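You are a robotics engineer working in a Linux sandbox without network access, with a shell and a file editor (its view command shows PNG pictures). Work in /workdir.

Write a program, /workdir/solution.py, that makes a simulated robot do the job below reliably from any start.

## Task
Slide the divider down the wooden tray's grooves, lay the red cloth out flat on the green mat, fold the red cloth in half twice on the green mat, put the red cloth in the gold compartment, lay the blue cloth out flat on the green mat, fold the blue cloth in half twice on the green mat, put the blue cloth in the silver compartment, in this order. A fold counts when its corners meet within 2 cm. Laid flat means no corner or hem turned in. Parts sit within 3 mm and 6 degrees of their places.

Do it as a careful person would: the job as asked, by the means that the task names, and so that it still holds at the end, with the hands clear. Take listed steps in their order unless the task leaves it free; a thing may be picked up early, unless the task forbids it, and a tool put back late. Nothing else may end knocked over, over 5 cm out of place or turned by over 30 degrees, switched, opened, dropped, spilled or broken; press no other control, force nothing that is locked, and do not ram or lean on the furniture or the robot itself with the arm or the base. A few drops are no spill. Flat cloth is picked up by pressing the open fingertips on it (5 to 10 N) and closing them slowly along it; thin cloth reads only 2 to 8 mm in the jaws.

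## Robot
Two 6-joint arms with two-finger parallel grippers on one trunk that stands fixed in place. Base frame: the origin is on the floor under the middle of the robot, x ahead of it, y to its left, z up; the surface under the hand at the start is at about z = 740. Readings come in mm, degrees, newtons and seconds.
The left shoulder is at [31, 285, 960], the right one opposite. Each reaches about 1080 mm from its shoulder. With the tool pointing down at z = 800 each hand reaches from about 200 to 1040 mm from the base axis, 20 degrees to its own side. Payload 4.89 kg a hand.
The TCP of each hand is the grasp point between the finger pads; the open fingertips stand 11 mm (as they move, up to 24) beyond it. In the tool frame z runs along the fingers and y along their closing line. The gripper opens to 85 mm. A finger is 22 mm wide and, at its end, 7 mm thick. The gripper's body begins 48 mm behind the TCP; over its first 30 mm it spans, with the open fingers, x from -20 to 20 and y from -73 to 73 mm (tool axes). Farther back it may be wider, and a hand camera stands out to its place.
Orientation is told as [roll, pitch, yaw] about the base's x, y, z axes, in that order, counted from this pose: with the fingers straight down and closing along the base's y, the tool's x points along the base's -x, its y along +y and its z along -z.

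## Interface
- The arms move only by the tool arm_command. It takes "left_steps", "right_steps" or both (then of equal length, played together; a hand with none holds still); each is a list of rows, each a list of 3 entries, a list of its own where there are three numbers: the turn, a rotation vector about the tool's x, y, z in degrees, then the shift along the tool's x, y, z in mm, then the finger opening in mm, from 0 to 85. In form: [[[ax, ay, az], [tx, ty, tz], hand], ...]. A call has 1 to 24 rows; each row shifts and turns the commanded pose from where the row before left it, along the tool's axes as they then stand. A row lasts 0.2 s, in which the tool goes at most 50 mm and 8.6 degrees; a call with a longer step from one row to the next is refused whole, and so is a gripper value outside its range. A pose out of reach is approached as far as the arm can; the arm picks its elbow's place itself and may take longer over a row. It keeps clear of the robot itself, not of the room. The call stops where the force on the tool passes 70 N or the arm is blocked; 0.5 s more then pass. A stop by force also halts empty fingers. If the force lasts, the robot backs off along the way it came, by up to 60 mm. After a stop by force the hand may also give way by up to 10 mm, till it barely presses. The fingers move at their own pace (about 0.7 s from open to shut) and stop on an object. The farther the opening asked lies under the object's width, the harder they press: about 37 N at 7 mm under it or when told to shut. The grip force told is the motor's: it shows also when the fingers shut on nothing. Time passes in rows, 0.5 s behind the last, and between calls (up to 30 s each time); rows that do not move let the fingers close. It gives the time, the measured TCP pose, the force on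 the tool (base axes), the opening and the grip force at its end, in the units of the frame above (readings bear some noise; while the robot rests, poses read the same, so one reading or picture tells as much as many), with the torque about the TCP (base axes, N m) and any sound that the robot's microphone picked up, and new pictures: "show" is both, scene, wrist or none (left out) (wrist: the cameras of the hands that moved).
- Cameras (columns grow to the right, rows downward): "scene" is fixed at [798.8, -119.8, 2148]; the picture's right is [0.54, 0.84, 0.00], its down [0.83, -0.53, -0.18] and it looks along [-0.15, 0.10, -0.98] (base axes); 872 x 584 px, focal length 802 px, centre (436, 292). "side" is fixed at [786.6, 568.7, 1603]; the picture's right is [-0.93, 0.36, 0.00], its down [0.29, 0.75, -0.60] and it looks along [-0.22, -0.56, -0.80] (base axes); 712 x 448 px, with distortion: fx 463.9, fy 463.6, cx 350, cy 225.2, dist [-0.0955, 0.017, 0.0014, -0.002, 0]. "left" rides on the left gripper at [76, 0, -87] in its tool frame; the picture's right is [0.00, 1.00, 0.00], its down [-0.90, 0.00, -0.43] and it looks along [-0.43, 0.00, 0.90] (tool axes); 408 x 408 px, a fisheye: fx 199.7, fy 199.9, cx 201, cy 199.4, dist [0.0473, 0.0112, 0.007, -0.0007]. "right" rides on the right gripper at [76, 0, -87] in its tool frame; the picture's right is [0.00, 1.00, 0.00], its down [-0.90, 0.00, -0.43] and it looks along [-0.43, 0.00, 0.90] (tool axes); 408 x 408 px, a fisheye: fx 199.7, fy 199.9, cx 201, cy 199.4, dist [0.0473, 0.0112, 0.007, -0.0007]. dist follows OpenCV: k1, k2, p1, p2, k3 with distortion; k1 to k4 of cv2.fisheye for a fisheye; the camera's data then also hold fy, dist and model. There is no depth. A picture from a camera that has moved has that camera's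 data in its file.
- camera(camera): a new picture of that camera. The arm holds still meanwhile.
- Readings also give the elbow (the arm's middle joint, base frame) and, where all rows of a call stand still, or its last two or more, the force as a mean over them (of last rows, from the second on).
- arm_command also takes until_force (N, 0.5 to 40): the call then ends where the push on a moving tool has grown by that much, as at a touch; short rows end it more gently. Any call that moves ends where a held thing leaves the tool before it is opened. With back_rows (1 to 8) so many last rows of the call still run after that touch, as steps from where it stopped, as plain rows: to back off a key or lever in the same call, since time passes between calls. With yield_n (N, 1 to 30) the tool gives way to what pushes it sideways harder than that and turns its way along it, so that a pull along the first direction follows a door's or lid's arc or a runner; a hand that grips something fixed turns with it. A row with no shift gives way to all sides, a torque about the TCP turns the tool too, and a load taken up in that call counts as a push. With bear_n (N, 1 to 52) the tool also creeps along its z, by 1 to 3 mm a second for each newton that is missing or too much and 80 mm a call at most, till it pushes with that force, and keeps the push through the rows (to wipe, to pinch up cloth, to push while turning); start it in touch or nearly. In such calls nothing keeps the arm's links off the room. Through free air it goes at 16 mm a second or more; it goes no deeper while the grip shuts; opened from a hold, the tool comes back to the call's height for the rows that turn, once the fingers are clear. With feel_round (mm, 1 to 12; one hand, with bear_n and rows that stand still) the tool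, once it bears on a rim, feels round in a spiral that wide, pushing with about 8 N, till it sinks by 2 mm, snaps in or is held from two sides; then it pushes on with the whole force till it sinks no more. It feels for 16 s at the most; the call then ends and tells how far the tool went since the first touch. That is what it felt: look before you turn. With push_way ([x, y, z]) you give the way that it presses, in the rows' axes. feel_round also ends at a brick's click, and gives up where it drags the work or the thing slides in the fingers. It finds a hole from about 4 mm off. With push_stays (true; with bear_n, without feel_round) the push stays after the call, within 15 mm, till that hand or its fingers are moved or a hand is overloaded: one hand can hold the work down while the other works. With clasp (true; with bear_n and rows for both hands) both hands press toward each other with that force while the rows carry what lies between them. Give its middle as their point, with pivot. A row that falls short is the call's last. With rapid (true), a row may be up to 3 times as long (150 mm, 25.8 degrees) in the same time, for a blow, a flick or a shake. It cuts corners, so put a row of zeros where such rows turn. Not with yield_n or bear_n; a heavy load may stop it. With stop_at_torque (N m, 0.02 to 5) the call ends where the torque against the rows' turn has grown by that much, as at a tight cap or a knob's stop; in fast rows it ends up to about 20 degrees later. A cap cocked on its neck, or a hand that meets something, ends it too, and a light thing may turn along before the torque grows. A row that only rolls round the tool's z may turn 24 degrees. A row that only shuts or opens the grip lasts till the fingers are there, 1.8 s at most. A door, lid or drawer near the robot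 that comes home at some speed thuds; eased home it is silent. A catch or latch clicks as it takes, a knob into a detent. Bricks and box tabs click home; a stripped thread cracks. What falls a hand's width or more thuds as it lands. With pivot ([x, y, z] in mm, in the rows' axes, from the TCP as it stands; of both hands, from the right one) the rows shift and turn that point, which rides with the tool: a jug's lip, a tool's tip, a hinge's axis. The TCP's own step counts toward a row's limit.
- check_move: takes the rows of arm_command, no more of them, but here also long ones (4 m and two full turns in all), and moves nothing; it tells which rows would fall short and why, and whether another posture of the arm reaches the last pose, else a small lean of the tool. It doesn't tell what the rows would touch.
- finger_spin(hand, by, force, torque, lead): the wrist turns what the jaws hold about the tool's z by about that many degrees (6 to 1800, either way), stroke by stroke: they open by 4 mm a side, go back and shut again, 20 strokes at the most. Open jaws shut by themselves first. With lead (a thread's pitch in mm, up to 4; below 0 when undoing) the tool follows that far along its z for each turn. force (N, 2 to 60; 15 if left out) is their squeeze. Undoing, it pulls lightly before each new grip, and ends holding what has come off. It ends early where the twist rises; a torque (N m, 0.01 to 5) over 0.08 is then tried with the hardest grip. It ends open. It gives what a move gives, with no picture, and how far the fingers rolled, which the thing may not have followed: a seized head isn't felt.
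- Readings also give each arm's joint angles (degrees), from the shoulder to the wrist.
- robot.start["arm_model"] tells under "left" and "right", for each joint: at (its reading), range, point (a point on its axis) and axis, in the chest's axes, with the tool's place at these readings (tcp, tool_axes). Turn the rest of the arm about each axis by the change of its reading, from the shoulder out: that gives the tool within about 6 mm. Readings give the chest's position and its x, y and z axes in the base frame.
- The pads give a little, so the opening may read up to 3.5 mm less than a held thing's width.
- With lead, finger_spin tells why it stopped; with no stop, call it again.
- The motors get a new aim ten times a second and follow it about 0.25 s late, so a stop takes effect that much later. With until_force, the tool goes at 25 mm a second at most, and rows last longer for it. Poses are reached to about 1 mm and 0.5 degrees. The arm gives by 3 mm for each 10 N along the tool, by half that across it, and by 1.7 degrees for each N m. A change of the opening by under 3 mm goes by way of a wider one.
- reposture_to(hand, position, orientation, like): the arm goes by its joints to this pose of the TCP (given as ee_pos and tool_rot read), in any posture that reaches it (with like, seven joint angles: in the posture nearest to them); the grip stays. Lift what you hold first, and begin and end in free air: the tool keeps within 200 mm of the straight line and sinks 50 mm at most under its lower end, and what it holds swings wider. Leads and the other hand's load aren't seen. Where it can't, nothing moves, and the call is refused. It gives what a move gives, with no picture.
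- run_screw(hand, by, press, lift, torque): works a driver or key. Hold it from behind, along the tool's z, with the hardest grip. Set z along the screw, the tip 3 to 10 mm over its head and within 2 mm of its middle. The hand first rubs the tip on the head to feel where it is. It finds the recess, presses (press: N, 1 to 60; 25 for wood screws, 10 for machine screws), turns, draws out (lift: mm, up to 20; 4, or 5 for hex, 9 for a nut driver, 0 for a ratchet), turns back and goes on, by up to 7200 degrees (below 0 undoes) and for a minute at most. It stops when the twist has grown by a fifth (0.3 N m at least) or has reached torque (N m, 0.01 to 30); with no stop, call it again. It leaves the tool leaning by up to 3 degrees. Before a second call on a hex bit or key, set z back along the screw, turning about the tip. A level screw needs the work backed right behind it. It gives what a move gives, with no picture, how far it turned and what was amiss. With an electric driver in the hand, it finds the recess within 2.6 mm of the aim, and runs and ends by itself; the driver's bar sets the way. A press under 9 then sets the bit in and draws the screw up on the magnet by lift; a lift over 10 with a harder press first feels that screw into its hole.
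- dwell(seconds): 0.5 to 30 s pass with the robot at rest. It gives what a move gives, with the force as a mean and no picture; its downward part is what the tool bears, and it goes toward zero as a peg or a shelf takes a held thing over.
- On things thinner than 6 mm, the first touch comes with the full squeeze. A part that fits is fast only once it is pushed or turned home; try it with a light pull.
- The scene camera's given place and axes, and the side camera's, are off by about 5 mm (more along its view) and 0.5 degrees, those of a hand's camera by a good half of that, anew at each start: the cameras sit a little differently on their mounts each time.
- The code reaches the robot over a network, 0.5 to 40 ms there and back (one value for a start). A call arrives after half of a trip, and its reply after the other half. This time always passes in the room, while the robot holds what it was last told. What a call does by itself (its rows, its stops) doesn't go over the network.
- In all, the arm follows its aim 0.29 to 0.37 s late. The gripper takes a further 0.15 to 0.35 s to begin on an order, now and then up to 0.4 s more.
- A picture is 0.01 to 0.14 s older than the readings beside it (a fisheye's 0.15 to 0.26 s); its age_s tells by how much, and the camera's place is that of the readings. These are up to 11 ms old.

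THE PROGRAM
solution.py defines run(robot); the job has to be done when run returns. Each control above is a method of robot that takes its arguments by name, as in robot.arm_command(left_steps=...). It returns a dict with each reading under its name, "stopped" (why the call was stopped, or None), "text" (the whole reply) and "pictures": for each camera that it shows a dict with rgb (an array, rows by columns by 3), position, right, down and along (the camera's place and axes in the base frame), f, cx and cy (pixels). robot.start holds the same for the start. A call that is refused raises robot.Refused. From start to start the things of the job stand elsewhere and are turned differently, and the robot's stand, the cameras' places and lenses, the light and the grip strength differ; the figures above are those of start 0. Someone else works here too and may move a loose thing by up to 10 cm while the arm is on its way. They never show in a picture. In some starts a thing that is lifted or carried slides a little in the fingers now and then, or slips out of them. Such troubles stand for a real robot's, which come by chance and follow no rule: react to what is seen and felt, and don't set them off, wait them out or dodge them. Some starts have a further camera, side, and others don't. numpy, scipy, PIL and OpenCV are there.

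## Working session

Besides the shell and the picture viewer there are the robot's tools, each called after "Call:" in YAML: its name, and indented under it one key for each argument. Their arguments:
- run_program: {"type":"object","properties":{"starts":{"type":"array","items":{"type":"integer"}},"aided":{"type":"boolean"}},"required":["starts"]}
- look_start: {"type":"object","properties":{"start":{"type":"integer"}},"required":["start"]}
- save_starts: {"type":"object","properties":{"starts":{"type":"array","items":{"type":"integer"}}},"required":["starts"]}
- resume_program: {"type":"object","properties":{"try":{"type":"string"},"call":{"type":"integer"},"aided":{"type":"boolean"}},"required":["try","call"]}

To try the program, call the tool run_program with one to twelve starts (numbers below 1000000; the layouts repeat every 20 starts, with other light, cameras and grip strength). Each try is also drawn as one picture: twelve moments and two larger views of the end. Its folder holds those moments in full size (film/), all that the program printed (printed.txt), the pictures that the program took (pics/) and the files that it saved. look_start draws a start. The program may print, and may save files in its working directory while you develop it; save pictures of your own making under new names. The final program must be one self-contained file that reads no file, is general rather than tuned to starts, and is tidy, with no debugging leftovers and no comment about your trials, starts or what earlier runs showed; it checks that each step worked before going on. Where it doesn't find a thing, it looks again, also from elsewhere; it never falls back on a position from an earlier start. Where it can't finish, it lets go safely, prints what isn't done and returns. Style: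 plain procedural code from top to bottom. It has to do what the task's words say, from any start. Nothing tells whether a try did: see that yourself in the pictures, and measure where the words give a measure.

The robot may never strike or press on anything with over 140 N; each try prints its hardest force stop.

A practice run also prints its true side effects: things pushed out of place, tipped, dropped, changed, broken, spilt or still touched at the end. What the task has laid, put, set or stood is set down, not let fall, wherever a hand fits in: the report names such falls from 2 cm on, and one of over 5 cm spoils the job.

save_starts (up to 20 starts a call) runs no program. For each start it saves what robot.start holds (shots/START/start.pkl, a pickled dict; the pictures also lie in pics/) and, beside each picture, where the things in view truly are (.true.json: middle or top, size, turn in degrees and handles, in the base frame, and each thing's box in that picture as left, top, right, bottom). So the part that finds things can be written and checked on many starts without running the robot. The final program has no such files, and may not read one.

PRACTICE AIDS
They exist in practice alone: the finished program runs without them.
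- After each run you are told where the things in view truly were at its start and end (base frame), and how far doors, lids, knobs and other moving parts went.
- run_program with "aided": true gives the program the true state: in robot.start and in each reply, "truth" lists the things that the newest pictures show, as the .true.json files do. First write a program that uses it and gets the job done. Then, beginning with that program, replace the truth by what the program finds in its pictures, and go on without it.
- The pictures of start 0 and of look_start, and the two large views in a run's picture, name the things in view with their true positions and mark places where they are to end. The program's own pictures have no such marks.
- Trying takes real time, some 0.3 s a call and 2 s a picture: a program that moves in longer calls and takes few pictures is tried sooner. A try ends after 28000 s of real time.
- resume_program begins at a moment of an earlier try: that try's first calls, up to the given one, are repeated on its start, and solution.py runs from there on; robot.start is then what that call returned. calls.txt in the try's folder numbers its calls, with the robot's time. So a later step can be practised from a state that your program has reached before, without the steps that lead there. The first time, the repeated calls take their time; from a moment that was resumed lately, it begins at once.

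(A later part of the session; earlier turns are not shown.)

```bash
cd /workdir; ls; ls src; wc -l src/*.py; cat build.sh; cat src/a_base.py
```

```text
T.py
__pycache__
big.py
br.py
build.sh
bz.py
ce.py
cr.py
cu.py
dev
dims.py
ed.py
f2.py
f3.py
fa.py
fl.py
fo.py
fp.py
gg.py
gp.py
gq.py
gs.py
hd.py
hv.py
hz.py
hz2.py
jo.py
ld.py
li.py
ls.py
lv.py
lw.py
mo.py
mock.py
mont.py
ms.py
nc.py
no.py
oo.py
op.py
ot.py
pc.py
pics
pk.py
pl.py
pp.py
pr.py
pv.py
pz.py
qd.py
qe.py
qm.py
qv.py
qz.py
reach.py
runs
rz.py
seg.py
shots
sl.py
solution.py
sq.py
sr.py
src
ss.py
st.py
start0
summ.py
sw.py
tb.py
tg.py
tr.py
vm.py
a_base.py
a_base_019.py
b_cloth.py
b_cloth_012.py
b_cloth_013.py
b_cloth_014.py
b_cloth_015.py
b_cloth_015pre.py
b_cloth_016.py
b_cloth_019.py
b_cloth_020.py
b_cloth_021.py
b_cloth_023.py
b_cloth_024.py
b_cloth_025.py
b_cloth_026.py
b_cloth_027.py
b_cloth_028.py
b_cloth_029.py
c_tray.py
c_tray_015.py
c_tray_019.py
dbg.py
e10.py
e13.py
e15.py
e17.py
e9.py
e_t.py
z_run.py
   362 src/a_base.py
   354 src/a_base_019.py
   800 src/b_cloth.py
   488 src/b_cloth_012.py
   558 src/b_cloth_013.py
   606 src/b_cloth_014.py
   548 src/b_cloth_015.py
   544 src/b_cloth_015pre.py
   556 src/b_cloth_016.py
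   596 src/b_cloth_019.py
   628 src/b_cloth_020.py
   639 src/b_cloth_021.py
   662 src/b_cloth_023.py
   723 src/b_cloth_024.py
   733 src/b_cloth_025.py
   746 src/b_cloth_026.py
   741 src/b_cloth_027.py
   794 src/b_cloth_028.py
   776 src/b_cloth_029.py
   389 src/c_tray.py
   276 src/c_tray_015.py
   375 src/c_tray_019.py
    45 src/dbg.py
    19 src/e10.py
    28 src/e13.py
    29 src/e15.py
    24 src/e17.py
    33 src/e9.py
    20 src/e_t.py
    29 src/z_run.py
 13121 total
#!/bin/bash
cd /workdir/src && cat a_base.py dbg.py "$@" > ../solution.py && python3 -m py_compile ../solution.py && echo built
import re

import cv2
import numpy as np
from scipy.ndimage import gaussian_filter, gaussian_filter1d
from scipy.spatial.transform import Rotation
import time, pickle, traceback  #dbg

HANDS = ('left', 'right')
SIDE = {'left': 1, 'right': -1}
FINGERS_DOWN = np.diag([-1.0, 1.0, -1.0])
TIP = 25.0                      # fingertips beyond the TCP, fingers nearly shut
HALF_FINGER = 11.0
CAMERA_PLACE = np.array([76.0, 0.0, -87.0])
CAMERA_TILT = 25.5
TABLE = 740.0                   # until it has been felt
AHEAD = np.array([650.0, 0.0])

state = {}


def log(*a):  #dbg
    with open('log.txt', 'a') as f:  #dbg
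        print('%6.1f' % state['reply']['clock'], *[short(x) for x in a], file=f)  #dbg


# ---------------------------------------------------------------- geometry

def unit(v):
    return np.asarray(v, float) / np.linalg.norm(v)


def across(v):
    return np.array([-v[1], v[0]])


def at(xy, z):
    return np.array([xy[0], xy[1], z], float)


def heading(degrees):
    return np.array([np.cos(np.radians(degrees)), np.sin(np.radians(degrees))])


def angle_of(v):
    return np.degrees(np.arctan2(v[1], v[0]))


def wrap(degrees, period=360.0, middle=0.0):
    return (degrees - middle + period / 2) % period - period / 2 + middle


def distance(a, b):
    return float(np.linalg.norm(np.asarray(a) - np.asarray(b)))


def tilted(axis, degrees):
    """Turn about a level axis."""
    return Rotation.from_rotvec(np.radians(degrees) * at(axis, 0)).as_matrix()


def yawed(degrees):
    return Rotation.from_euler('z', degrees, degrees=True).as_matrix()


def turned(v, degrees):
    return yawed(degrees)[:2, :2] @ v


def down(yaw):
    """Tool axes with the fingers pointing down."""
    return yawed(yaw) @ FINGERS_DOWN


def fit_line(points):
    """A point, the direction and the largest deviation of the best line."""
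    middle = points.mean(0)
    way = np.linalg.svd(points - middle, full_matrices=False)[2][0]
    if way @ (points[-1] - points[0]) < 0:
        way = -way
    return middle, way, np.abs((points - middle) @ across(way)).max()


def crossing(a, b):
    return a[0] + np.linalg.solve(np.c_[a[1], -b[1]], b[0] - a[0])[0] * a[1]


def area(outline):
    x, y = outline.T
    return 0.5 * np.sum(x * np.roll(y, -1) - y * np.roll(x, -1))


def bounding_box(points):
    """Middle, direction of the long sides, length and width."""
    middle, (a, b), turn = cv2.minAreaRect(points.astype(np.float32))
    return np.array(middle), heading(turn if a >= b else turn + 90), max(a, b), min(a, b)


# ---------------------------------------------------------------- moving

def measured(hand):
    reply = state['reply']
    turn = Rotation.from_euler('xyz', reply[hand + '_tool_rot'], degrees=True).as_matrix()
    return np.array(reply[hand + '_ee_pos'], float), turn @ FINGERS_DOWN


def place_of(hand):
    return state['aim'][hand][0]


def axes_of(hand):
    return state['aim'][hand][1]


def opening_of(hand):
    return state['reply'][hand + '_opening']


def fill_in(hand, way):
    """A waypoint is (place, axes, opening); None keeps the value before it."""
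    last = (*state['aim'][hand], state['grip'][hand])
    full = [last]
    for point in way:
        last = tuple(old if new is None else new for old, new in zip(last, point))
        full.append(last)
    return full


def rows_needed(a, b, step):
    turn = np.degrees(Rotation.from_matrix(a[1].T @ b[1]).magnitude())
    return max(1, int(np.ceil(max(distance(a[0], b[0]) / step, turn / 8.4))))


def rows_between(a, b, count):
    axes = a[1]
    turn = Rotation.from_matrix(axes.T @ b[1]).as_rotvec() / count
    shift = (np.asarray(b[0], float) - a[0]) / count
    rows = []
    for _ in range(count):
        rows.append([np.degrees(turn).tolist(), (axes.T @ shift).tolist(), float(b[2])])
        axes = axes @ Rotation.from_rotvec(turn).as_matrix()
    return rows


def move(ways, step=48.0, rest=0, **options):
    """Takes the hands together through their waypoints and returns why it stopped, or None."""
    full = {h: fill_in(h, list(way) + [(None, None, None)] * rest) for h, way in ways.items()}
    rows, legs = {h: [] for h in ways}, []
    for leg in range(len(next(iter(full.values()))) - 1):
        count = max(rows_needed(way[leg], way[leg + 1], step) for way in full.values())
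        legs += [leg] * count
        for h, way in full.items():
            rows[h] += rows_between(way[leg], way[leg + 1], count)
    t0 = time.time()  #dbg
    if state['reply']['clock'] > BUDGET + 45 and not state.get('over'): state['over'] = True; budget()  #dbg
    for first in range(0, len(legs), 24):
        reply = state['reply'] = state['robot'].arm_command(
            **{h + '_steps': r[first:first + 24] for h, r in rows.items()}, **options)
        if reply['stopped'] or 'out of reach' in reply['text']:
            break
    if reply.get('truth'): state['truth'] = reply['truth']  #dbg
    extra = [l for l in reply['text'].splitlines() if not l.startswith(('left_', 'right_', 'chest', 'clock', 'left joints', 'right joints'))]  #dbg
    log('move', len(legs), 'real %.0f' % (time.time() - t0), *['| %s e%s p%s r%s f%s o%s g%s' % (h[0], np.round(measured(h)[0] - full[h][-1][0]).astype(int).tolist(), np.round(reply[h + '_ee_pos'], 1).tolist(), np.round(reply[h + '_tool_rot']).astype(int).tolist(), np.round(reply[h + '_wrist_force']).astype(int).tolist(), reply[h + '_opening'], round(reply[h + '_gripper_force'])) for h in ways], *(['EXTRA'] + extra if extra else []))  #dbg
    row = re.search(r'stopped in row (\d+)', reply['text'])
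    leg = legs[min(first + int(row.group(1)), len(legs)) - 1] if row else legs[-1]
    for h, way in full.items():
        place, axes, state['grip'][h] = way[leg + 1]
        if reply['stopped'] or 'out of reach' in reply['text']:
            place, axes = measured(h)
        state['aim'][h] = (np.asarray(place, float), axes)
    if 'bear_n' in options:
        state['aim'] = {h: (measured(h)[0], axes_of(h)) for h in HANDS}
    if reply['stopped'] and 'left the tool' in reply['text']:
        move({h: way[leg + 1:] for h, way in full.items()}, step, **options)
        return 'slipped'
    return reply['stopped'] or ('out of reach' if 'out of reach' in reply['text'] else None)


def settle(ways, **options):
    """A move through free air, after which the poses are counted from the measured ones."""
    stopped = move(ways, rest=1, **options)
    state['aim'].update({h: measured(h) for h in ways})
    return stopped


def shifted(hand, xy=(0, 0), z=0.0, opening=None):
    return place_of(hand) + at(xy, z), None, opening


def parked(hand):
    return [520.0, 420.0 * SIDE[hand], 1000.0], down(-45 * SIDE[hand]), None


def other(hand):
    return 'right' if hand == 'left' else 'left'


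def let_go():
    """Sets down whatever the hands hold, opens them and takes them clear."""
    holding = [h for h in HANDS if state['grip'][h] == 0 and opening_of(h) > 0.8]
    if holding:
        move({h: [(at(place_of(h), state['z'] + TIP + 15), None, None)] for h in holding}, step=5, until_force=5)
        move({h: [(None, None, 20)] for h in holding}, rest=1)
    move({h: [(at(place_of(h), max(place_of(h)[2], state['z'] + 130)), None, None)] for h in HANDS})
    move({h: [(None, None, 85), (None, None, 85), parked(h)] for h in HANDS})


# ---------------------------------------------------------------- pictures

def project(picture, points):
    d = np.asarray(points, float) - picture['position']
    x, y, z = d @ picture['right'], d @ picture['down'], d @ picture['along']
    if picture.get('model') == 'fisheye':
        r = np.maximum(np.hypot(x, y), 1e-9)
        t = np.arctan2(r, z)
        k = picture['dist']
        scale = t * (1 + k[0] * t**2 + k[1] * t**4 + k[2] * t**6 + k[3] * t**8) / r
    else:
        scale = 1 / z
    u = picture['cx'] + picture['f'] * x * scale
    v = picture['cy'] + picture.get('fy', picture['f']) * y * scale
    return np.stack([u, v], -1)


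def sample(picture, points):
    """The picture's colours at a grid of points in the base frame."""
    uv = project(picture, points).astype(np.float32)
    return cv2.remap(picture['rgb'], uv[..., 0], uv[..., 1], cv2.INTER_CUBIC).astype(np.float32)


def plane_view(picture, middle, way, along, aside, height):
    """A level plane this high over the mat, with rows along way and columns across it."""
    xy = middle + along[:, None, None] * way + aside[None, :, None] * across(way)
    return sample(picture, np.dstack([xy, np.full(xy.shape[:2], state['z'] + height)]))


def top_view(picture, middle, half, height):
    """1 mm a pixel, rows along x and columns along y."""
    steps = np.arange(-half, half + 1.0)
    return plane_view(picture, middle, heading(0), steps, steps, height)


def outlines(mask, middle, least):
    """Outlines of the patches in a top view, anticlockwise in steps of 1 mm."""
    mask = cv2.morphologyEx(mask.astype(np.uint8), cv2.MORPH_OPEN, np.ones((3, 3), np.uint8))
    found = []
    for contour in cv2.findContours(mask, cv2.RETR_EXTERNAL, cv2.CHAIN_APPROX_NONE)[0]:
        if cv2.contourArea(contour) < least:
            continue
        points = contour[:, 0, ::-1] - len(mask) // 2 + np.asarray(middle, float)
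        points = gaussian_filter1d(points if area(points) > 0 else points[::-1], 1.2, axis=0, mode='wrap')
        points = np.vstack([points, points[:1]])
        run = np.r_[0, np.cumsum(np.linalg.norm(np.diff(points, axis=0), axis=1))]
        steps = np.arange(0, run[-1])
        found.append(np.c_[np.interp(steps, run, points[:, 0]), np.interp(steps, run, points[:, 1])])
    return found


def coloured(picture, view, colour):
    """Where a view shows this colour."""
    r, g, b = cv2.split(cv2.GaussianBlur(view, (0, 0), 0.8) * picture['balance'])
    total = r + g + b + 25
    if colour == 'red':
        return (r - np.maximum(g, b) > 0.13 * total) & (g - b < 0.25 * (r - g))
    if colour == 'blue':
        return (b - g > 0.035 * total) & (b - r > 0.11 * total)
    if colour == 'dark wood':
        return (r - b > 0.05 * total) & (g - b > 0.11 * (r - b)) & (g - b < 0.41 * (r - b))
    if colour == 'green':
        return (g - b > 0.015 * total) & (g - r > 0.07 * total)
    return (r - b > np.maximum(0.06 * total, 11)) & (g - b > 0.25 * (r - g)) & (r - g > 0.015 * total)


def tool_frame(picture):
    sin, cos = np.sin(np.radians(CAMERA_TILT)), np.cos(np.radians(CAMERA_TILT))
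    x = -cos * picture['down'] - sin * picture['along']
    z = -sin * picture['down'] + cos * picture['along']
    axes = np.column_stack([x, picture['right'], z])
    return picture['position'] - axes @ CAMERA_PLACE, axes


def white_balance(picture):
    """Gains that turn the pale parts of a wide view grey."""
    pixels = picture['rgb'].reshape(-1, 3).astype(np.float32)
    bright = pixels.max(1)
    pale = pixels[(bright > 80) & (bright < 250) & (bright - pixels.min(1) < 0.22 * bright)]
    white = np.median(pale, 0) if len(pale) > 500 else np.ones(3)
    return (white.mean() / white).astype(np.float32)


def snap(camera):
    reply = state['robot'].camera(camera=camera)
    if reply.get('truth'): state['truth'] = reply['truth']  #dbg
    picture = dict(reply['pictures'][camera])
    for key in ('position', 'right', 'down', 'along'):
        picture[key] = np.array(picture[key], float)
    if camera not in state['balance'] or picture['position'][2] > state['z'] + 260:
        state['balance'][camera] = white_balance(picture)
    picture['balance'] = state['balance'][camera]
    if camera in state['mount']:
        picture['position'] += tool_frame(picture)[1] @ state['mount'][camera]
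    return picture


def view_from(hand, xy, height, yaw=0.0):
    move({hand: [(at(xy, state['z'] + height), down(yaw), 85)], other(hand): [parked(other(hand))]}, rest=2)
    return snap(hand)


def search(finder, *what):
    """Looks over the table from one place after another until the finder has an answer."""
    for hand, y in (('left', 0), ('right', -200), ('left', 250), ('scene', 0)):
        if hand == 'scene':
            move({h: [parked(h)] for h in HANDS})
        picture = snap(hand) if hand == 'scene' else view_from(hand, AHEAD + [45, y], 350)
        found = finder(picture, *what)
        save(picture, 'search_' + finder.__name__)  #dbg
        log('SEARCH', finder.__name__, hand, y, found if found is None or len(found) < 5 else found.mean(0))  #dbg
        if found is not None:
            return found
    return None


def mount_error(picture):
    """How far a hand camera sits off its given place, judged by where it sees the open fingertips."""
    place, axes = tool_frame(picture)
    steps = np.arange(-12, 12.1, 0.2)
    normals, offsets = [], []
    for sign in (1, -1):
        tip = np.array([9.1, sign * 46.0, 9.6])
        y, z = np.meshgrid(tip[1] + steps, tip[2] + steps)
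        grey = sample(picture, place + np.stack([np.full_like(y, tip[0]), y, z], -1) @ axes.T)[..., 1]
        finger, ground = np.percentile(grey[:30], 15), np.median(grey[-10:])
        dark = grey < 0.4 * finger + 0.6 * ground
        wide = np.nonzero(dark.sum(1) > 17)[0]
        if ground < finger + 25 or not len(wide) or not 20 < wide.max() < len(steps) - 12:
            return None
        seen = tip + [0, steps[dark[wide.max() - 8]].mean(), steps[wide.max()]]
        ray = unit(seen - CAMERA_PLACE)
        normals.append(np.eye(3) - np.outer(ray, ray))
        offsets.append(normals[-1] @ (tip - CAMERA_PLACE))
    error = np.linalg.lstsq(np.vstack(normals), np.concatenate(offsets), rcond=None)[0]
    return error if np.linalg.norm(error) < 10 else None


def calibrate(hand):
    """Holds the open fingers over the plain mat to find the hand camera's true place."""
    for yaw in (-45, -90, 0):
        error = mount_error(view_from(hand, state['mat'], 110, yaw * SIDE[hand]))
        log('MOUNT', hand, error)  #dbg
        if error is not None:
            state['mount'][hand] = error
            return


def begin(robot):
    state.update(robot=robot, reply=robot.start, z=TABLE, mount={}, balance={}, dice=np.random.default_rng(0))
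    state['aim'] = {h: measured(h) for h in HANDS}
    state['grip'] = {h: 85.0 for h in HANDS}
    state['truth'] = robot.start.get('truth') or []  #dbg
```

```bash
cd /workdir; sed -n 1,520p src/b_cloth.py
```

```text
# ---------------------------------------------------------------- seeing cloth

CLOTH = 254.0                   # side of a cloth
PINCH = 28.0                    # opening from which a ridge is gathered
DOUBLED = 1.95                  # least reading of the jaws on a ridge of two layers
CROSSWISE = 3.8                 # a wider reading means that cloth stands crosswise in the jaws
MAT_HALF = np.array([175.0, 195.0])
STEEPEST = 0.4                  # least share of y in the line between the two hands
PATIENCE = 3300.0               # seconds after which a cloth is not laid out anew


def nearest_patch(picture, colour, xy, half, height, within):
    patches = outlines(coloured(picture, top_view(picture, xy, half, height), colour), xy, 5000)
    patches = [patch for patch in patches if distance(patch.mean(0), xy) < within]
    return min(patches, key=lambda patch: distance(patch.mean(0), xy), default=None)


def cloth_in(picture, colour):
    outline = nearest_patch(picture, colour, state['mat'], 550, 15, 440)
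    return None if outline is None else outline.mean(0)


def crease_map(picture, xy, colour, thickness):
    """How sharply light and shade alternate on the cloth, as a top view in per cent."""
    view = top_view(picture, xy, 280, thickness)
    inside = cv2.erode(coloured(picture, view, colour).astype(np.float32), np.ones((7, 7)))
    shade = np.log(cv2.GaussianBlur(view.sum(2), (0, 0), 1) + 20)
    mean = gaussian_filter(shade * inside, 5) / (gaussian_filter(inside, 5) + 1e-6)
    return 100 * gaussian_filter(np.abs(shade - mean) * inside, 10) / (gaussian_filter(inside, 10) + 1e-6)


def roughness(xy, plain=5.0):
    """How much more creased than plain cloth the last look showed this place."""
    creases, middle = state['creases']
    return max(0, creases[tuple(np.clip(xy - middle + 280, 0, 560).astype(int))] - plain)


def wrinkling(outline):
    """How much the last look showed the worst crease inside a packet to stand out."""
    creases, middle = state['creases']
    x, y = np.clip(bounding_box(outline)[0] - middle + 280, 45, 515).astype(int)
    inside = creases[x - 45:x + 46, y - 45:y + 46]
    return inside.max() - np.percentile(inside, 10)


def viewer(xy):
    return 'left' if xy[1] > 150 else 'right'


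def look_at_cloth(colour, xy, height=195.0, thickness=2.0, tag=''):
    """The outline of the cloth round xy, or None."""
    picture = view_from(viewer(xy), xy + [55, 0], height)
    outline = nearest_patch(picture, colour, xy, 280, thickness, 120)
    state['creases'] = crease_map(picture, xy, colour, thickness), xy
    keep(picture, xy, colour, outline, tag)  #dbg
    return outline


def find_cloth(colour, xy, tag=''):
    """The cloth's outline, round xy or wherever else it lies; or None."""
    outline = look_at_cloth(colour, xy, tag=tag)
    for _ in range(3):
        rough = search(cloth_in, colour) if outline is None else None
        if rough is None:
            break
        outline = look_at_cloth(colour, rough, 170, tag='pile')
    return outline


def straight_run(outline, start, sign):
    """Index of the point up to which the outline runs straight on from a corner."""
    count = len(outline)
    length = 12
    while length < min(300, count // 2):
        part = outline[(start + sign * np.arange(3, length + 4)) % count]
        if np.abs((part - part[0]) @ across(unit(part[-1] - part[0]))).max() > 2.5 + 0.025 * length:
            break
        length += 4
    part = outline[(start + sign * np.arange(3, length)) % count]
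    aside = across(unit(part[max(5, len(part) - 25)] - part[0]))
    reach = (part - part[0]) @ unit(part[-1] - part[0]) - 3 * np.abs((part - part[0]) @ aside)
    return (start + sign * (3 + np.argmax(reach))) % count


def find_corners(outline):
    """The outline's corners; the lower the doubt, the more one looks like a corner of the cloth itself."""
    count = len(outline)
    before, after = outline - np.roll(outline, 12, 0), np.roll(outline, -12, 0) - outline
    bend = wrap(angle_of(after.T) - angle_of(before.T))
    corners = []
    for i in range(count):
        if bend[i] < min(40, bend.max()) or bend[i] < bend[np.arange(i - 10, i + 11) % count].max():
            continue
        a = fit_line(outline[np.arange(i - 26, i - 3) % count])
        b = fit_line(outline[np.arange(i + 4, i + 27) % count])
        inner = 180 - wrap(angle_of(b[1]) - angle_of(a[1]))
        tip = crossing(a, b) if 35 < inner < 145 else outline[i]
        blunt = distance(tip, outline[i])
        tip = tip if blunt <= 5 else outline[i]
        ends = [outline[straight_run(outline, i, sign)] for sign in (-1, 1)]
        shortest = min(distance(end, tip) for end in ends)
        doubt = (abs(inner - 90) / 12 + max(0, blunt - 2) / 1.5 + max(0, a[2] + b[2] - 1.2)
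                 - min(shortest, 100) / 50)
        corners.append(dict(index=i, tip=tip, ends=ends, ways=[-a[1], b[1]], into=unit(b[1] - a[1]), doubt=doubt))
    return corners


def four_corners(outline):
    """Corners of a roughly four-sided outline, anticlockwise, and how far each side strays from straight."""
    middle, way, _, _ = bounding_box(outline)
    ends = [np.argmax((outline - middle) @ turned(way, 45 + 90 * k)) for k in range(4)]
    sides = [np.roll(outline, -a, 0)[:(b - a) % len(outline) + 1] for a, b in zip(ends, ends[1:] + ends[:1])]
    if min(len(side) for side in sides) < 50:
        return outline[ends], np.full(4, 99.0)
    lines = [fit_line(side[6:-6]) for side in sides]
    corners = np.array([crossing(lines[k - 1], lines[k]) for k in range(4)])
    return corners, np.array([line[2] for line in lines])


def side_middles(corners):
    return (corners + np.roll(corners, -1, 0)) / 2


def cross_line(outline, along):
    """The middles of the two opposite sides of a four-sided outline, the one towards along first."""
    middles = side_middles(four_corners(outline)[0])
    k = np.argmax(middles @ along)
    return middles[k], middles[k - 2]


def measures(outline):
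    """Width and length of a four-sided outline, its worst flaw and how far it is out of square, all in mm."""
    corners, strays = four_corners(outline)
    middles = side_middles(corners)
    width, length = sorted([distance(middles[0], middles[2]), distance(middles[1], middles[3])])
    blunt = [np.linalg.norm(outline - corner, axis=1).min() - 3 for corner in corners]
    askew = abs(distance(corners[0], corners[2]) - distance(corners[1], corners[3]))
    log('MEASURES', width, length, 'stray', strays, 'blunt', np.array(blunt) + 3, 'askew', askew, 'sides', np.linalg.norm(corners - np.roll(corners, -1, 0), axis=1))  #dbg
    return width, length, max(*strays, *blunt), askew


def nearest(outline, xy):
    return outline[np.argmin(np.linalg.norm(outline - xy, axis=1))]


def bluntness(outline, corner):
    """By how many mm the outline misses a corner of its four sides, and also that of the hems next to it."""
    k = np.argmin(np.linalg.norm(outline - corner, axis=1))
    gap = distance(outline[k], corner)
    run = np.arange(30) + int(max(16, 1.5 * gap + 6))
    a, b = (fit_line(outline[(k + sign * run) % len(outline)]) for sign in (-1, 1))
    if abs(a[1] @ b[1]) > 0.8:
        return gap
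    return min(gap, distance(crossing(a, b), nearest(outline, crossing(a, b))))


def find_flap(outline):
    """A corner or hem that is turned in: a point of its hinge, the way outward and its size; or None."""
    corners = four_corners(outline)[0]
    normals = [across(unit(corners[k] - corners[k - 1])) for k in range(4)]
    depths = np.array([(outline - corner) @ normal for corner, normal in zip(corners, normals)])
    k = np.argmax(depths.min(0))
    outward = -across(fit_line(outline[np.arange(k - 8, k + 9) % len(outline)])[1])
    size = depths[:, k].min() / max(abs(outward @ normal) for normal in normals)
    log('DENT', size, np.array([bluntness(outline, corner) for corner in corners]))  #dbg
    if size > 8.5 or max(bluntness(outline, corner) for corner in corners) > 6.6:
        return outline[k], outward, size
    return None


def shows(flap):
    """Whether the last look showed a flap standing up from the cloth."""
    return roughness(flap[0] - flap[1] * 8, 2.0) > 0


def chords(outline):
    """Lines across a spread cloth: by how much each is too short, and its two ends."""
    corners = four_corners(outline)[0]
    lines = [[nearest(outline, corners[i] + (corners[j] - corners[i]) * share) for i, j in ((k - 1, k), (k - 2, k - 3))]
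             for k in (0, 1) for share in (0.08, 0.29, 0.5, 0.71, 0.92)]
    askew = distance(corners[0], corners[2]) - distance(corners[1], corners[3])
    return ([(CLOTH - 3 - distance(a, b), a, b) for a, b in lines]
            + [(abs(askew) / 2, *(nearest(outline, corner) for corner in corners[int(askew > 0)::2]))])


def unevenness(outline):
    """How far a cloth falls short of its full square, in mm."""
    if coverage(outline) < 0.88:
        return np.inf
    log('UNEVEN', 'stray', four_corners(outline)[1], 'short', np.array([c[0] for c in chords(outline)]))  #dbg
    return max(1.3 * four_corners(outline)[1].max(), *(line[0] for line in chords(outline)))


def edge_ahead(outline, xy, way):
    """Where a finger that goes from xy along way leaves the cloth."""
    track = (outline - xy)[np.abs((outline - xy) @ across(way)) < HALF_FINGER] @ way
    return xy + way * np.percentile(track[track > 0], 75)


def coverage(outline):
    return area(outline) / CLOTH**2


def on_mat(outline):
    return (np.abs(outline - state['mat']) < MAT_HALF).all()


def is_halved(outline):
    _, length, flaw, askew = measures(outline)
    corners = four_corners(outline)[0]
    narrow, wide = np.sort(np.linalg.norm(corners - np.roll(corners, -1, 0), axis=1))[:2]
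    return 116 < narrow and wide < min(130.5, narrow + 8) and 236 < length < 262 and flaw < 10 and askew < 14


def outermost(outline, degrees):
    """A packet's outermost point in a direction counted from that of its free end."""
    return outline[np.argmax(outline @ heading(wrap(angle_of(bounding_box(outline)[1]), 90) + degrees))]


def corner_gap(outline):
    """How far the cloth's own corners lie apart in a packet."""
    return distance(outermost(outline, 15), outermost(outline, 75)) - 3


def is_quartered(outline):
    width, length, flaw, askew = measures(outline)
    log('QUARTER', corner_gap(outline), wrinkling(outline))  #dbg
    return (114 < width and length < 134 and width + length < 262 and flaw < 11 and askew < 18
            and corner_gap(outline) < 18 and wrinkling(outline) < 5.2)


# ---------------------------------------------------------------- gripping cloth

def tip_pose(xy, height, axes, opening=None):
    """Waypoint with the fingertips this high over the mat."""
    return at(xy, state['z'] + height + HALF_FINGER * abs(axes[2, 0])) - axes[:, 2] * TIP, axes, opening


def tip_of(hand):
    return (place_of(hand) + axes_of(hand)[:, 2] * TIP)[:2]


def hands_apart():
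    return distance(tip_of('left'), tip_of('right'))


def bear(hands, force, **options):
    return move({h: [(None, None, None)] * 2 for h in hands}, bear_n=force, **options)


def lift_off(hands):
    move({h: [shifted(h, z=15), shifted(h, z=60), shifted(h, z=100, opening=85)] for h in hands})


def touch(spots, opening, force):
    """Sets the fingertips down on spots, given as {hand: (xy, axes)}, and presses. True once they all bear."""
    if settle({h: [tip_pose(xy - axes[:2, 2] * 60, 110, axes, opening), tip_pose(xy, 45, axes, opening)]
               for h, (xy, axes) in spots.items()}):
        lift_off(spots)
        return False
    if not move({h: [tip_pose(xy, height, axes, opening) for height in (12, 4)] for h, (xy, axes) in spots.items()}):
        for _ in range(4):
            bear(spots, force)
            if min(state['reply'][h + '_wrist_force'][2] for h in spots) > 0.5 * force:
                return True
    lift_off(spots)
    return False


def holds(hands):
    return all(state['grip'][h] == 0 and opening_of(h) > 0.8 for h in hands)


def squeeze(hands):
    """Shuts the fingers anew where they have come to rest with too little force."""
    for wider in (4.5, 6, 7.5):
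        weak = [h for h in hands if holds([h]) and state['reply'][h + '_gripper_force'] < 13]
        if weak:
            before = [(opening_of(h), state['reply'][h + '_gripper_force']) for h in weak]  #dbg
            move({h: [(None, None, max(wider, opening_of(h) - 1))] for h in weak}, rest=1)
            move({h: [(None, None, 0)] for h in weak}, rest=1)
            log('SQUEEZE', wider, before, [(opening_of(h), state['reply'][h + '_gripper_force']) for h in weak])  #dbg


def pinch(spots, opening, force=7, pinned=(0, 0)):
    """Gathers a ridge of cloth between the fingers. The finger on the side of pinned stays where it is."""
    if not touch(spots, opening, force):
        state['missed'] += [xy for xy, _ in spots.values()]
        log('PINCH', 'no touch')  #dbg
        return False
    log('MOMENT', [(state['reply'][h + '_moment'], state['reply'][h + '_wrist_force']) for h in spots])  #dbg
    stages = [*np.linspace(opening, 0, round(opening / 5.5) + 1)[1:], 0, 0]
    move({h: [shifted(h, np.multiply(pinned, (opening - stage) / 2), opening=stage) for stage in stages]
          for h in spots}, bear_n=force)
    if max(opening_of(h) for h in spots) > 3.2:
        move({h: [shifted(h, z=3)] for h in spots}, rest=3)
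    squeeze(spots)
    log('PINCH', [opening_of(h) for h in spots], [round(state['reply'][h + '_gripper_force']) for h in spots])  #dbg
    state['missed'] += [spots[h][0] for h in spots if not holds([h])]
    return holds(spots)


def iron_out(hands, opening, outward=(0, 0), pull=0.0):
    """Lets go of ridges by smoothing them down, then draws the cloth outward by pull."""
    hands = [h for h in hands if state['grip'][h] == 0]
    if hands:
        bear(hands, 4)
        move({h: [shifted(h, np.multiply(outward, stage / 2), opening=stage) for stage in np.linspace(0, opening, 7)[1:]]
              + [shifted(h, np.multiply(outward, opening / 2 + pull))] for h in hands}, step=7, rest=1, bear_n=4)
        lift_off(hands)


def foothold(outline, xy, closing, opening):
    """The place nearest to xy at which both fingertips stand on the cloth."""
    feet = [closing * end * (opening / 2 + 5) + across(closing) * side * 7 for end in (1, -1) for side in (1, -1)]
    shifts = [heading(turn) * reach for reach in range(0, 25, 3) for turn in range(0, 360, 15)]
    contour = outline.astype(np.float32)
    return next((xy + shift for shift in shifts
                 if all(cv2.pointPolygonTest(contour, tuple(xy + shift + foot), False) > 0 for foot in feet)), xy)


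def misses_near(xy):
    return sum(distance(xy, spot) < 40 for spot in state['missed'])


def hand_for(xy):
    return 'left' if xy[1] > state['mat'][1] else 'right'


def left_first(a, b):
    return (a, b) if a[1] > b[1] else (b, a)


def side_by_side(a, b, leans=None, tilt=0.0):
    """Spots for both hands, closing across the line from b to a and leaning apart where they are close."""
    along = unit(a - b)
    if leans is None:
        leans = [np.clip((135 - distance(a, b)) / 4, 0, 18)] * 2
    turn = angle_of(along) - 90
    return {h: (xy, tilted(along, tilt) @ tilted(across(along), lean * SIDE[h]) @ down(turn - 90 * SIDE[h]))
            for h, xy, lean in zip(HANDS, (a, b), leans)}, turn


def carry(spots, stations, **options):
    """Moves both hands as a pair. A station is: middle, height, turn of the pair, span, tilt."""
    first_turn = angle_of(spots['left'][0] - spots['right'][0]) - 90
    ways = {h: [] for h in HANDS}
    for middle, height, turn, span, tilt in stations:
        along = heading(90 + turn)
        for h in HANDS:
            axes = tilted(along, tilt) @ yawed(turn - first_turn) @ spots[h][1]
            ways[h].append(tip_pose(middle + SIDE[h] * along * span / 2, height, axes))
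    return move(ways, **options)


def slide(a, b, shift, turn=0.0):
    """Presses on two points of the cloth and slides it over the mat."""
    spots, _ = side_by_side(*left_first(a, b))
    if touch(spots, 4, 5):
        arms = {h: place_of(h)[:2] - (a + b) / 2 for h in HANDS}
        move({h: [(place_of(h) + at(shift * part + turned(arm, turn * part) * (1 + part / 80) - arm, 0),
                   yawed(turn * part) @ axes_of(h), None) for part in (1 / 3, 2 / 3, 1)] for h, arm in arms.items()},
             step=9, rest=1, bear_n=5)
        lift_off(HANDS)


def draw_apart(a, b, length):
    """Presses on two points of the cloth and pulls it taut between them."""
    a, b = left_first(a, b)
    if touch({h: (xy, parked(h)[1]) for h, xy in zip(HANDS, (a, b))}, 4, 5):
        move({h: [shifted(h, unit(a - b) * length / 2 * SIDE[h])] for h in HANDS}, step=5, rest=1, bear_n=5)
        lift_off(HANDS)


def fold(spots, hang, end, way):
    """Lifts a pinched line so that both parts of the cloth hang, and draws them down onto the mat along way."""
    middle, span = (tip_of('left') + tip_of('right')) / 2, hands_apart() - 1
    turn, new_turn = angle_of(spots['left'][0] - spots['right'][0]) - 90, wrap(angle_of(way), 180)
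    start, sense = end - way * (hang + 75), np.sign(way[0])
    carry(spots, [(middle, 40, turn, span, 0), (middle, hang + 20, turn, span, 0),
                  (start, hang + 20, new_turn, span, 0)], step=35, rest=3)
    carry(spots, [(start + way * 45, hang - 3, new_turn, span, 8 * sense),
                  (end - way * 30, 30, new_turn, span, 34 * sense), (end, 18, new_turn, span, 38 * sense)],
          step=25, rest=1)


def release_fold(way):
    """Lets the crease slide off the lower fingers."""
    move({h: [(None, None, 26), (None, None, 26), shifted(h, way * 27, 18), shifted(h, way * 50, 52),
              shifted(h, way * 50, 110)] for h in HANDS})


def fold_across(outline, way, run, shift=0.0):
    """Folds a spread cloth, by shift off its middle. The crease ends this run along way from the middle of the mat."""
    opening = 36
    a, b = cross_line(outline, heading(90))
    along = unit(a - b)
    aside = across(along) * np.sign(way[0]) * shift
    spots, _ = side_by_side(a - along * 14 + aside, b + along * 14 + aside)
    if not pinch(spots, opening):
        return iron_out(HANDS, opening)
    fold(spots, (CLOTH - opening) / 2 + shift, state['mat'] + way * run, way)
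    release_fold(way)


# ---------------------------------------------------------------- laying flat

def room_at(xy):
    """Distance from the tray's walls and its divider."""
    middle, way = state['tray']
    x, y = np.abs([(xy - middle) @ way, (xy - middle) @ across(way)])
    beyond = np.array([x, y]) - np.array(TRAY) / 2
    return np.linalg.norm(np.maximum(beyond, 0)) if beyond.max() > 0 else min(x, -beyond.max() - WALL)


def best_grip(outline):
    """Where one hand should take the cloth, and the way into the cloth from there."""
    middle, corners = outline.mean(0), find_corners(outline)
    grips = [(c['tip'] + c['into'] * (30 + 10 * min(misses_near(c['tip']), 3)), c['into'],
              c['doubt'] - distance(c['tip'], middle) / 60 + 2 * misses_near(c['tip'])) for c in corners]
    grips += [(point + unit(middle - point) * 28, unit(middle - point), 6 + 2 * misses_near(point))
              for point in outline[::25]]
    return min(grips, key=lambda grip: grip[2] + 0.3 * roughness(grip[0]) + 5 * max(0, 50 - room_at(grip[0]))
               + 6 * (distance(grip[0], state['dropped']) < 70) + state['dice'].uniform(0, state['tries'] / 2))[:2]


def shake_out(outline, xy, into):
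    """Hangs the cloth from one point, shakes it and draws it out across the mat, that point first."""
    hand, misses = hand_for(xy), misses_near(xy)
    log('SHAKE', xy, roughness(xy))  #dbg
    yaw = wrap(angle_of(into) + 90 * (1 + misses % 2) + 45 * (coverage(outline) > 0.9), 180, -30 * SIDE[hand])
    opening = PINCH + 4 + (8 * min(misses, 3) if room_at(xy) > 70 else 0)
    if room_at(xy) > 70:
        xy = foothold(outline, xy, heading(yaw + 90), opening)
    move({hand: [tip_pose(xy, 140, down(yaw), opening)], other(hand): [parked(other(hand))]})
    if not pinch({hand: (xy, down(yaw))}, opening):
        return iron_out([hand], opening)
    turns = {course: wrap(course + 180 - angle_of(into)) for course in (45, -45, -135 * SIDE[hand])}
    course = min(turns, key=lambda course: abs(yaw + turns[course] + 30 * SIDE[hand]) + abs(course))
    way, turn = heading(course), turns[course]
    high, start, end = state['mat'] - way * 90, state['mat'] - way * 165, state['mat'] + way * 140
    axes = down(yaw + turn)
    move({hand: [tip_pose(xy, 140, down(yaw)), tip_pose((xy + high) / 2, 320, down(yaw + turn / 2)),
                 tip_pose(high, 370, axes)]})
    if holds([hand]):
        move({hand: [shifted(hand, z=40), shifted(hand, z=-30)] * 2 + [shifted(hand)]}, step=150, rapid=True)
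    move({hand: [tip_pose(start, 320, axes), tip_pose(end - way * 30, 60, axes), tip_pose(end + way * 22, 42, axes)]},
         step=40, rest=1)
    move({hand: [tip_pose(end - way * 16, 6, axes)]}, step=12)
    iron_out([hand], opening + 16, way * (1 - misses % 2))
    state.update(missed=[], dropped=end, led=np.zeros(2))


def best_hem(outline, leeway):
    """The most promising piece of hem for two hands: its ends, the left one first, and the way into the cloth."""
    corners, best, best_score = find_corners(outline), None, -leeway
    for corner in corners:
        for k in (0, 1):
            ends = [(corner['ends'][k], None)]
            ends += [(c['tip'], c) for c in corners if c is not corner and c['doubt'] < 2.5
                     and (c['index'] - corner['index']) * (2 * k - 1) % len(outline) < 1.2 * CLOTH]
            for end, second in ends:
                length = distance(end, corner['tip'])
                if corner['doubt'] > 1.5 + leeway or not 105 < length < 1.05 * CLOTH:
                    continue
                along = unit(end - corner['tip'])
                inward = across(along) * (2 * k - 1)
                steep = abs(along[1]) < STEEPEST
                if along @ corner['ways'][k] < 0.8 or (second and -along @ second['ways'][1 - k] < 0.8):
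                    continue
                if (steep and coverage(outline) < 0.5 - leeway / 20) or min(room_at(end), room_at(corner['tip'])) < 30:
                    continue
                score = (length / 60 - corner['doubt'] - 1.2 * steep
                         + (0.5 - second['doubt'] + np.clip((length - 200) / 12, 0, 4.2) if second else 0)
                         - 3.5 * (misses_near(end) + misses_near(corner['tip']))
                         - 2.5 * (inward @ state['led'] < -0.7)
                         - 0.15 * sum(roughness(xy + inward * 20) for xy in (corner['tip'] + along * 14, end - along * 14))
                         + state['dice'].uniform(-1, 1) * state['tries'] / 10)
                if score > best_score:
                    pair = left_first(corner['tip'], end if second else end - along * 6)
                    best, best_score = (*pair, inward), score
    return best


def bring_round(outline, turn):
    """Turns the cloth where it lies and slides it to the middle of the mat."""
    middle, along = outline.mean(0), heading(90 - turn / 2)
    aside = np.abs((outline - middle) @ across(along))
    a, b = (outline[np.argmax((outline - middle) @ way - 2 * aside)] - way * 26 for way in (along, -along))
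    log('ROUND', turn)  #dbg
    state['led'] = turned(state['led'], turn)
    if distance(a, b) > 75:
        slide(a, b, state['mat'] - (a + b) / 2 - turned(bounding_box(outline)[0] - (a + b) / 2, turn), turn)


def lay_by_hem(outline, a, b, inward):
    """Hangs the cloth from a hem with both hands and draws it down onto the mat. Returns the way it was drawn."""
    along = unit(a - b)
    opening = PINCH + 7 * min(2, misses_near(a) + misses_near(b))
    a, b = (foothold(outline, xy + inward * (8 + opening / 2), inward, opening)
            for xy in (a - along * 14, b + along * 14))
    if distance(a, b) < 72:
        state['missed'] += [a, b]
        return None
    spots, turn = side_by_side(a, b)
    if not pinch(spots, opening):
        again = {h: (xy + inward * 12, axes) for h, (xy, axes) in spots.items() if not holds([h])}
        if len(again) > 1 or not pinch(again, opening + 8):
            return iron_out(HANDS, opening)
    middle, span = (a + b) / 2, distance(a, b) - 1
    way = -np.sign(inward @ heading(turn)) * heading(0)
    hang = CLOTH - opening - 8
    end = state['mat'] + way * (CLOTH / 2 - opening + (35 if span > 0.75 * CLOTH else -8))
    start = end - way * (hang + 85)
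    high = state['mat'] - way * 80
    top = hang + (25 if span > 0.75 * CLOTH else 75)
    carry(spots, [(middle, 40, turn, span, 0), (middle, 110, turn, span, 0),
                  ((middle + high) / 2, top, turn / 2, span, 0), (high, top, 0, span, 0)], rest=1)
```

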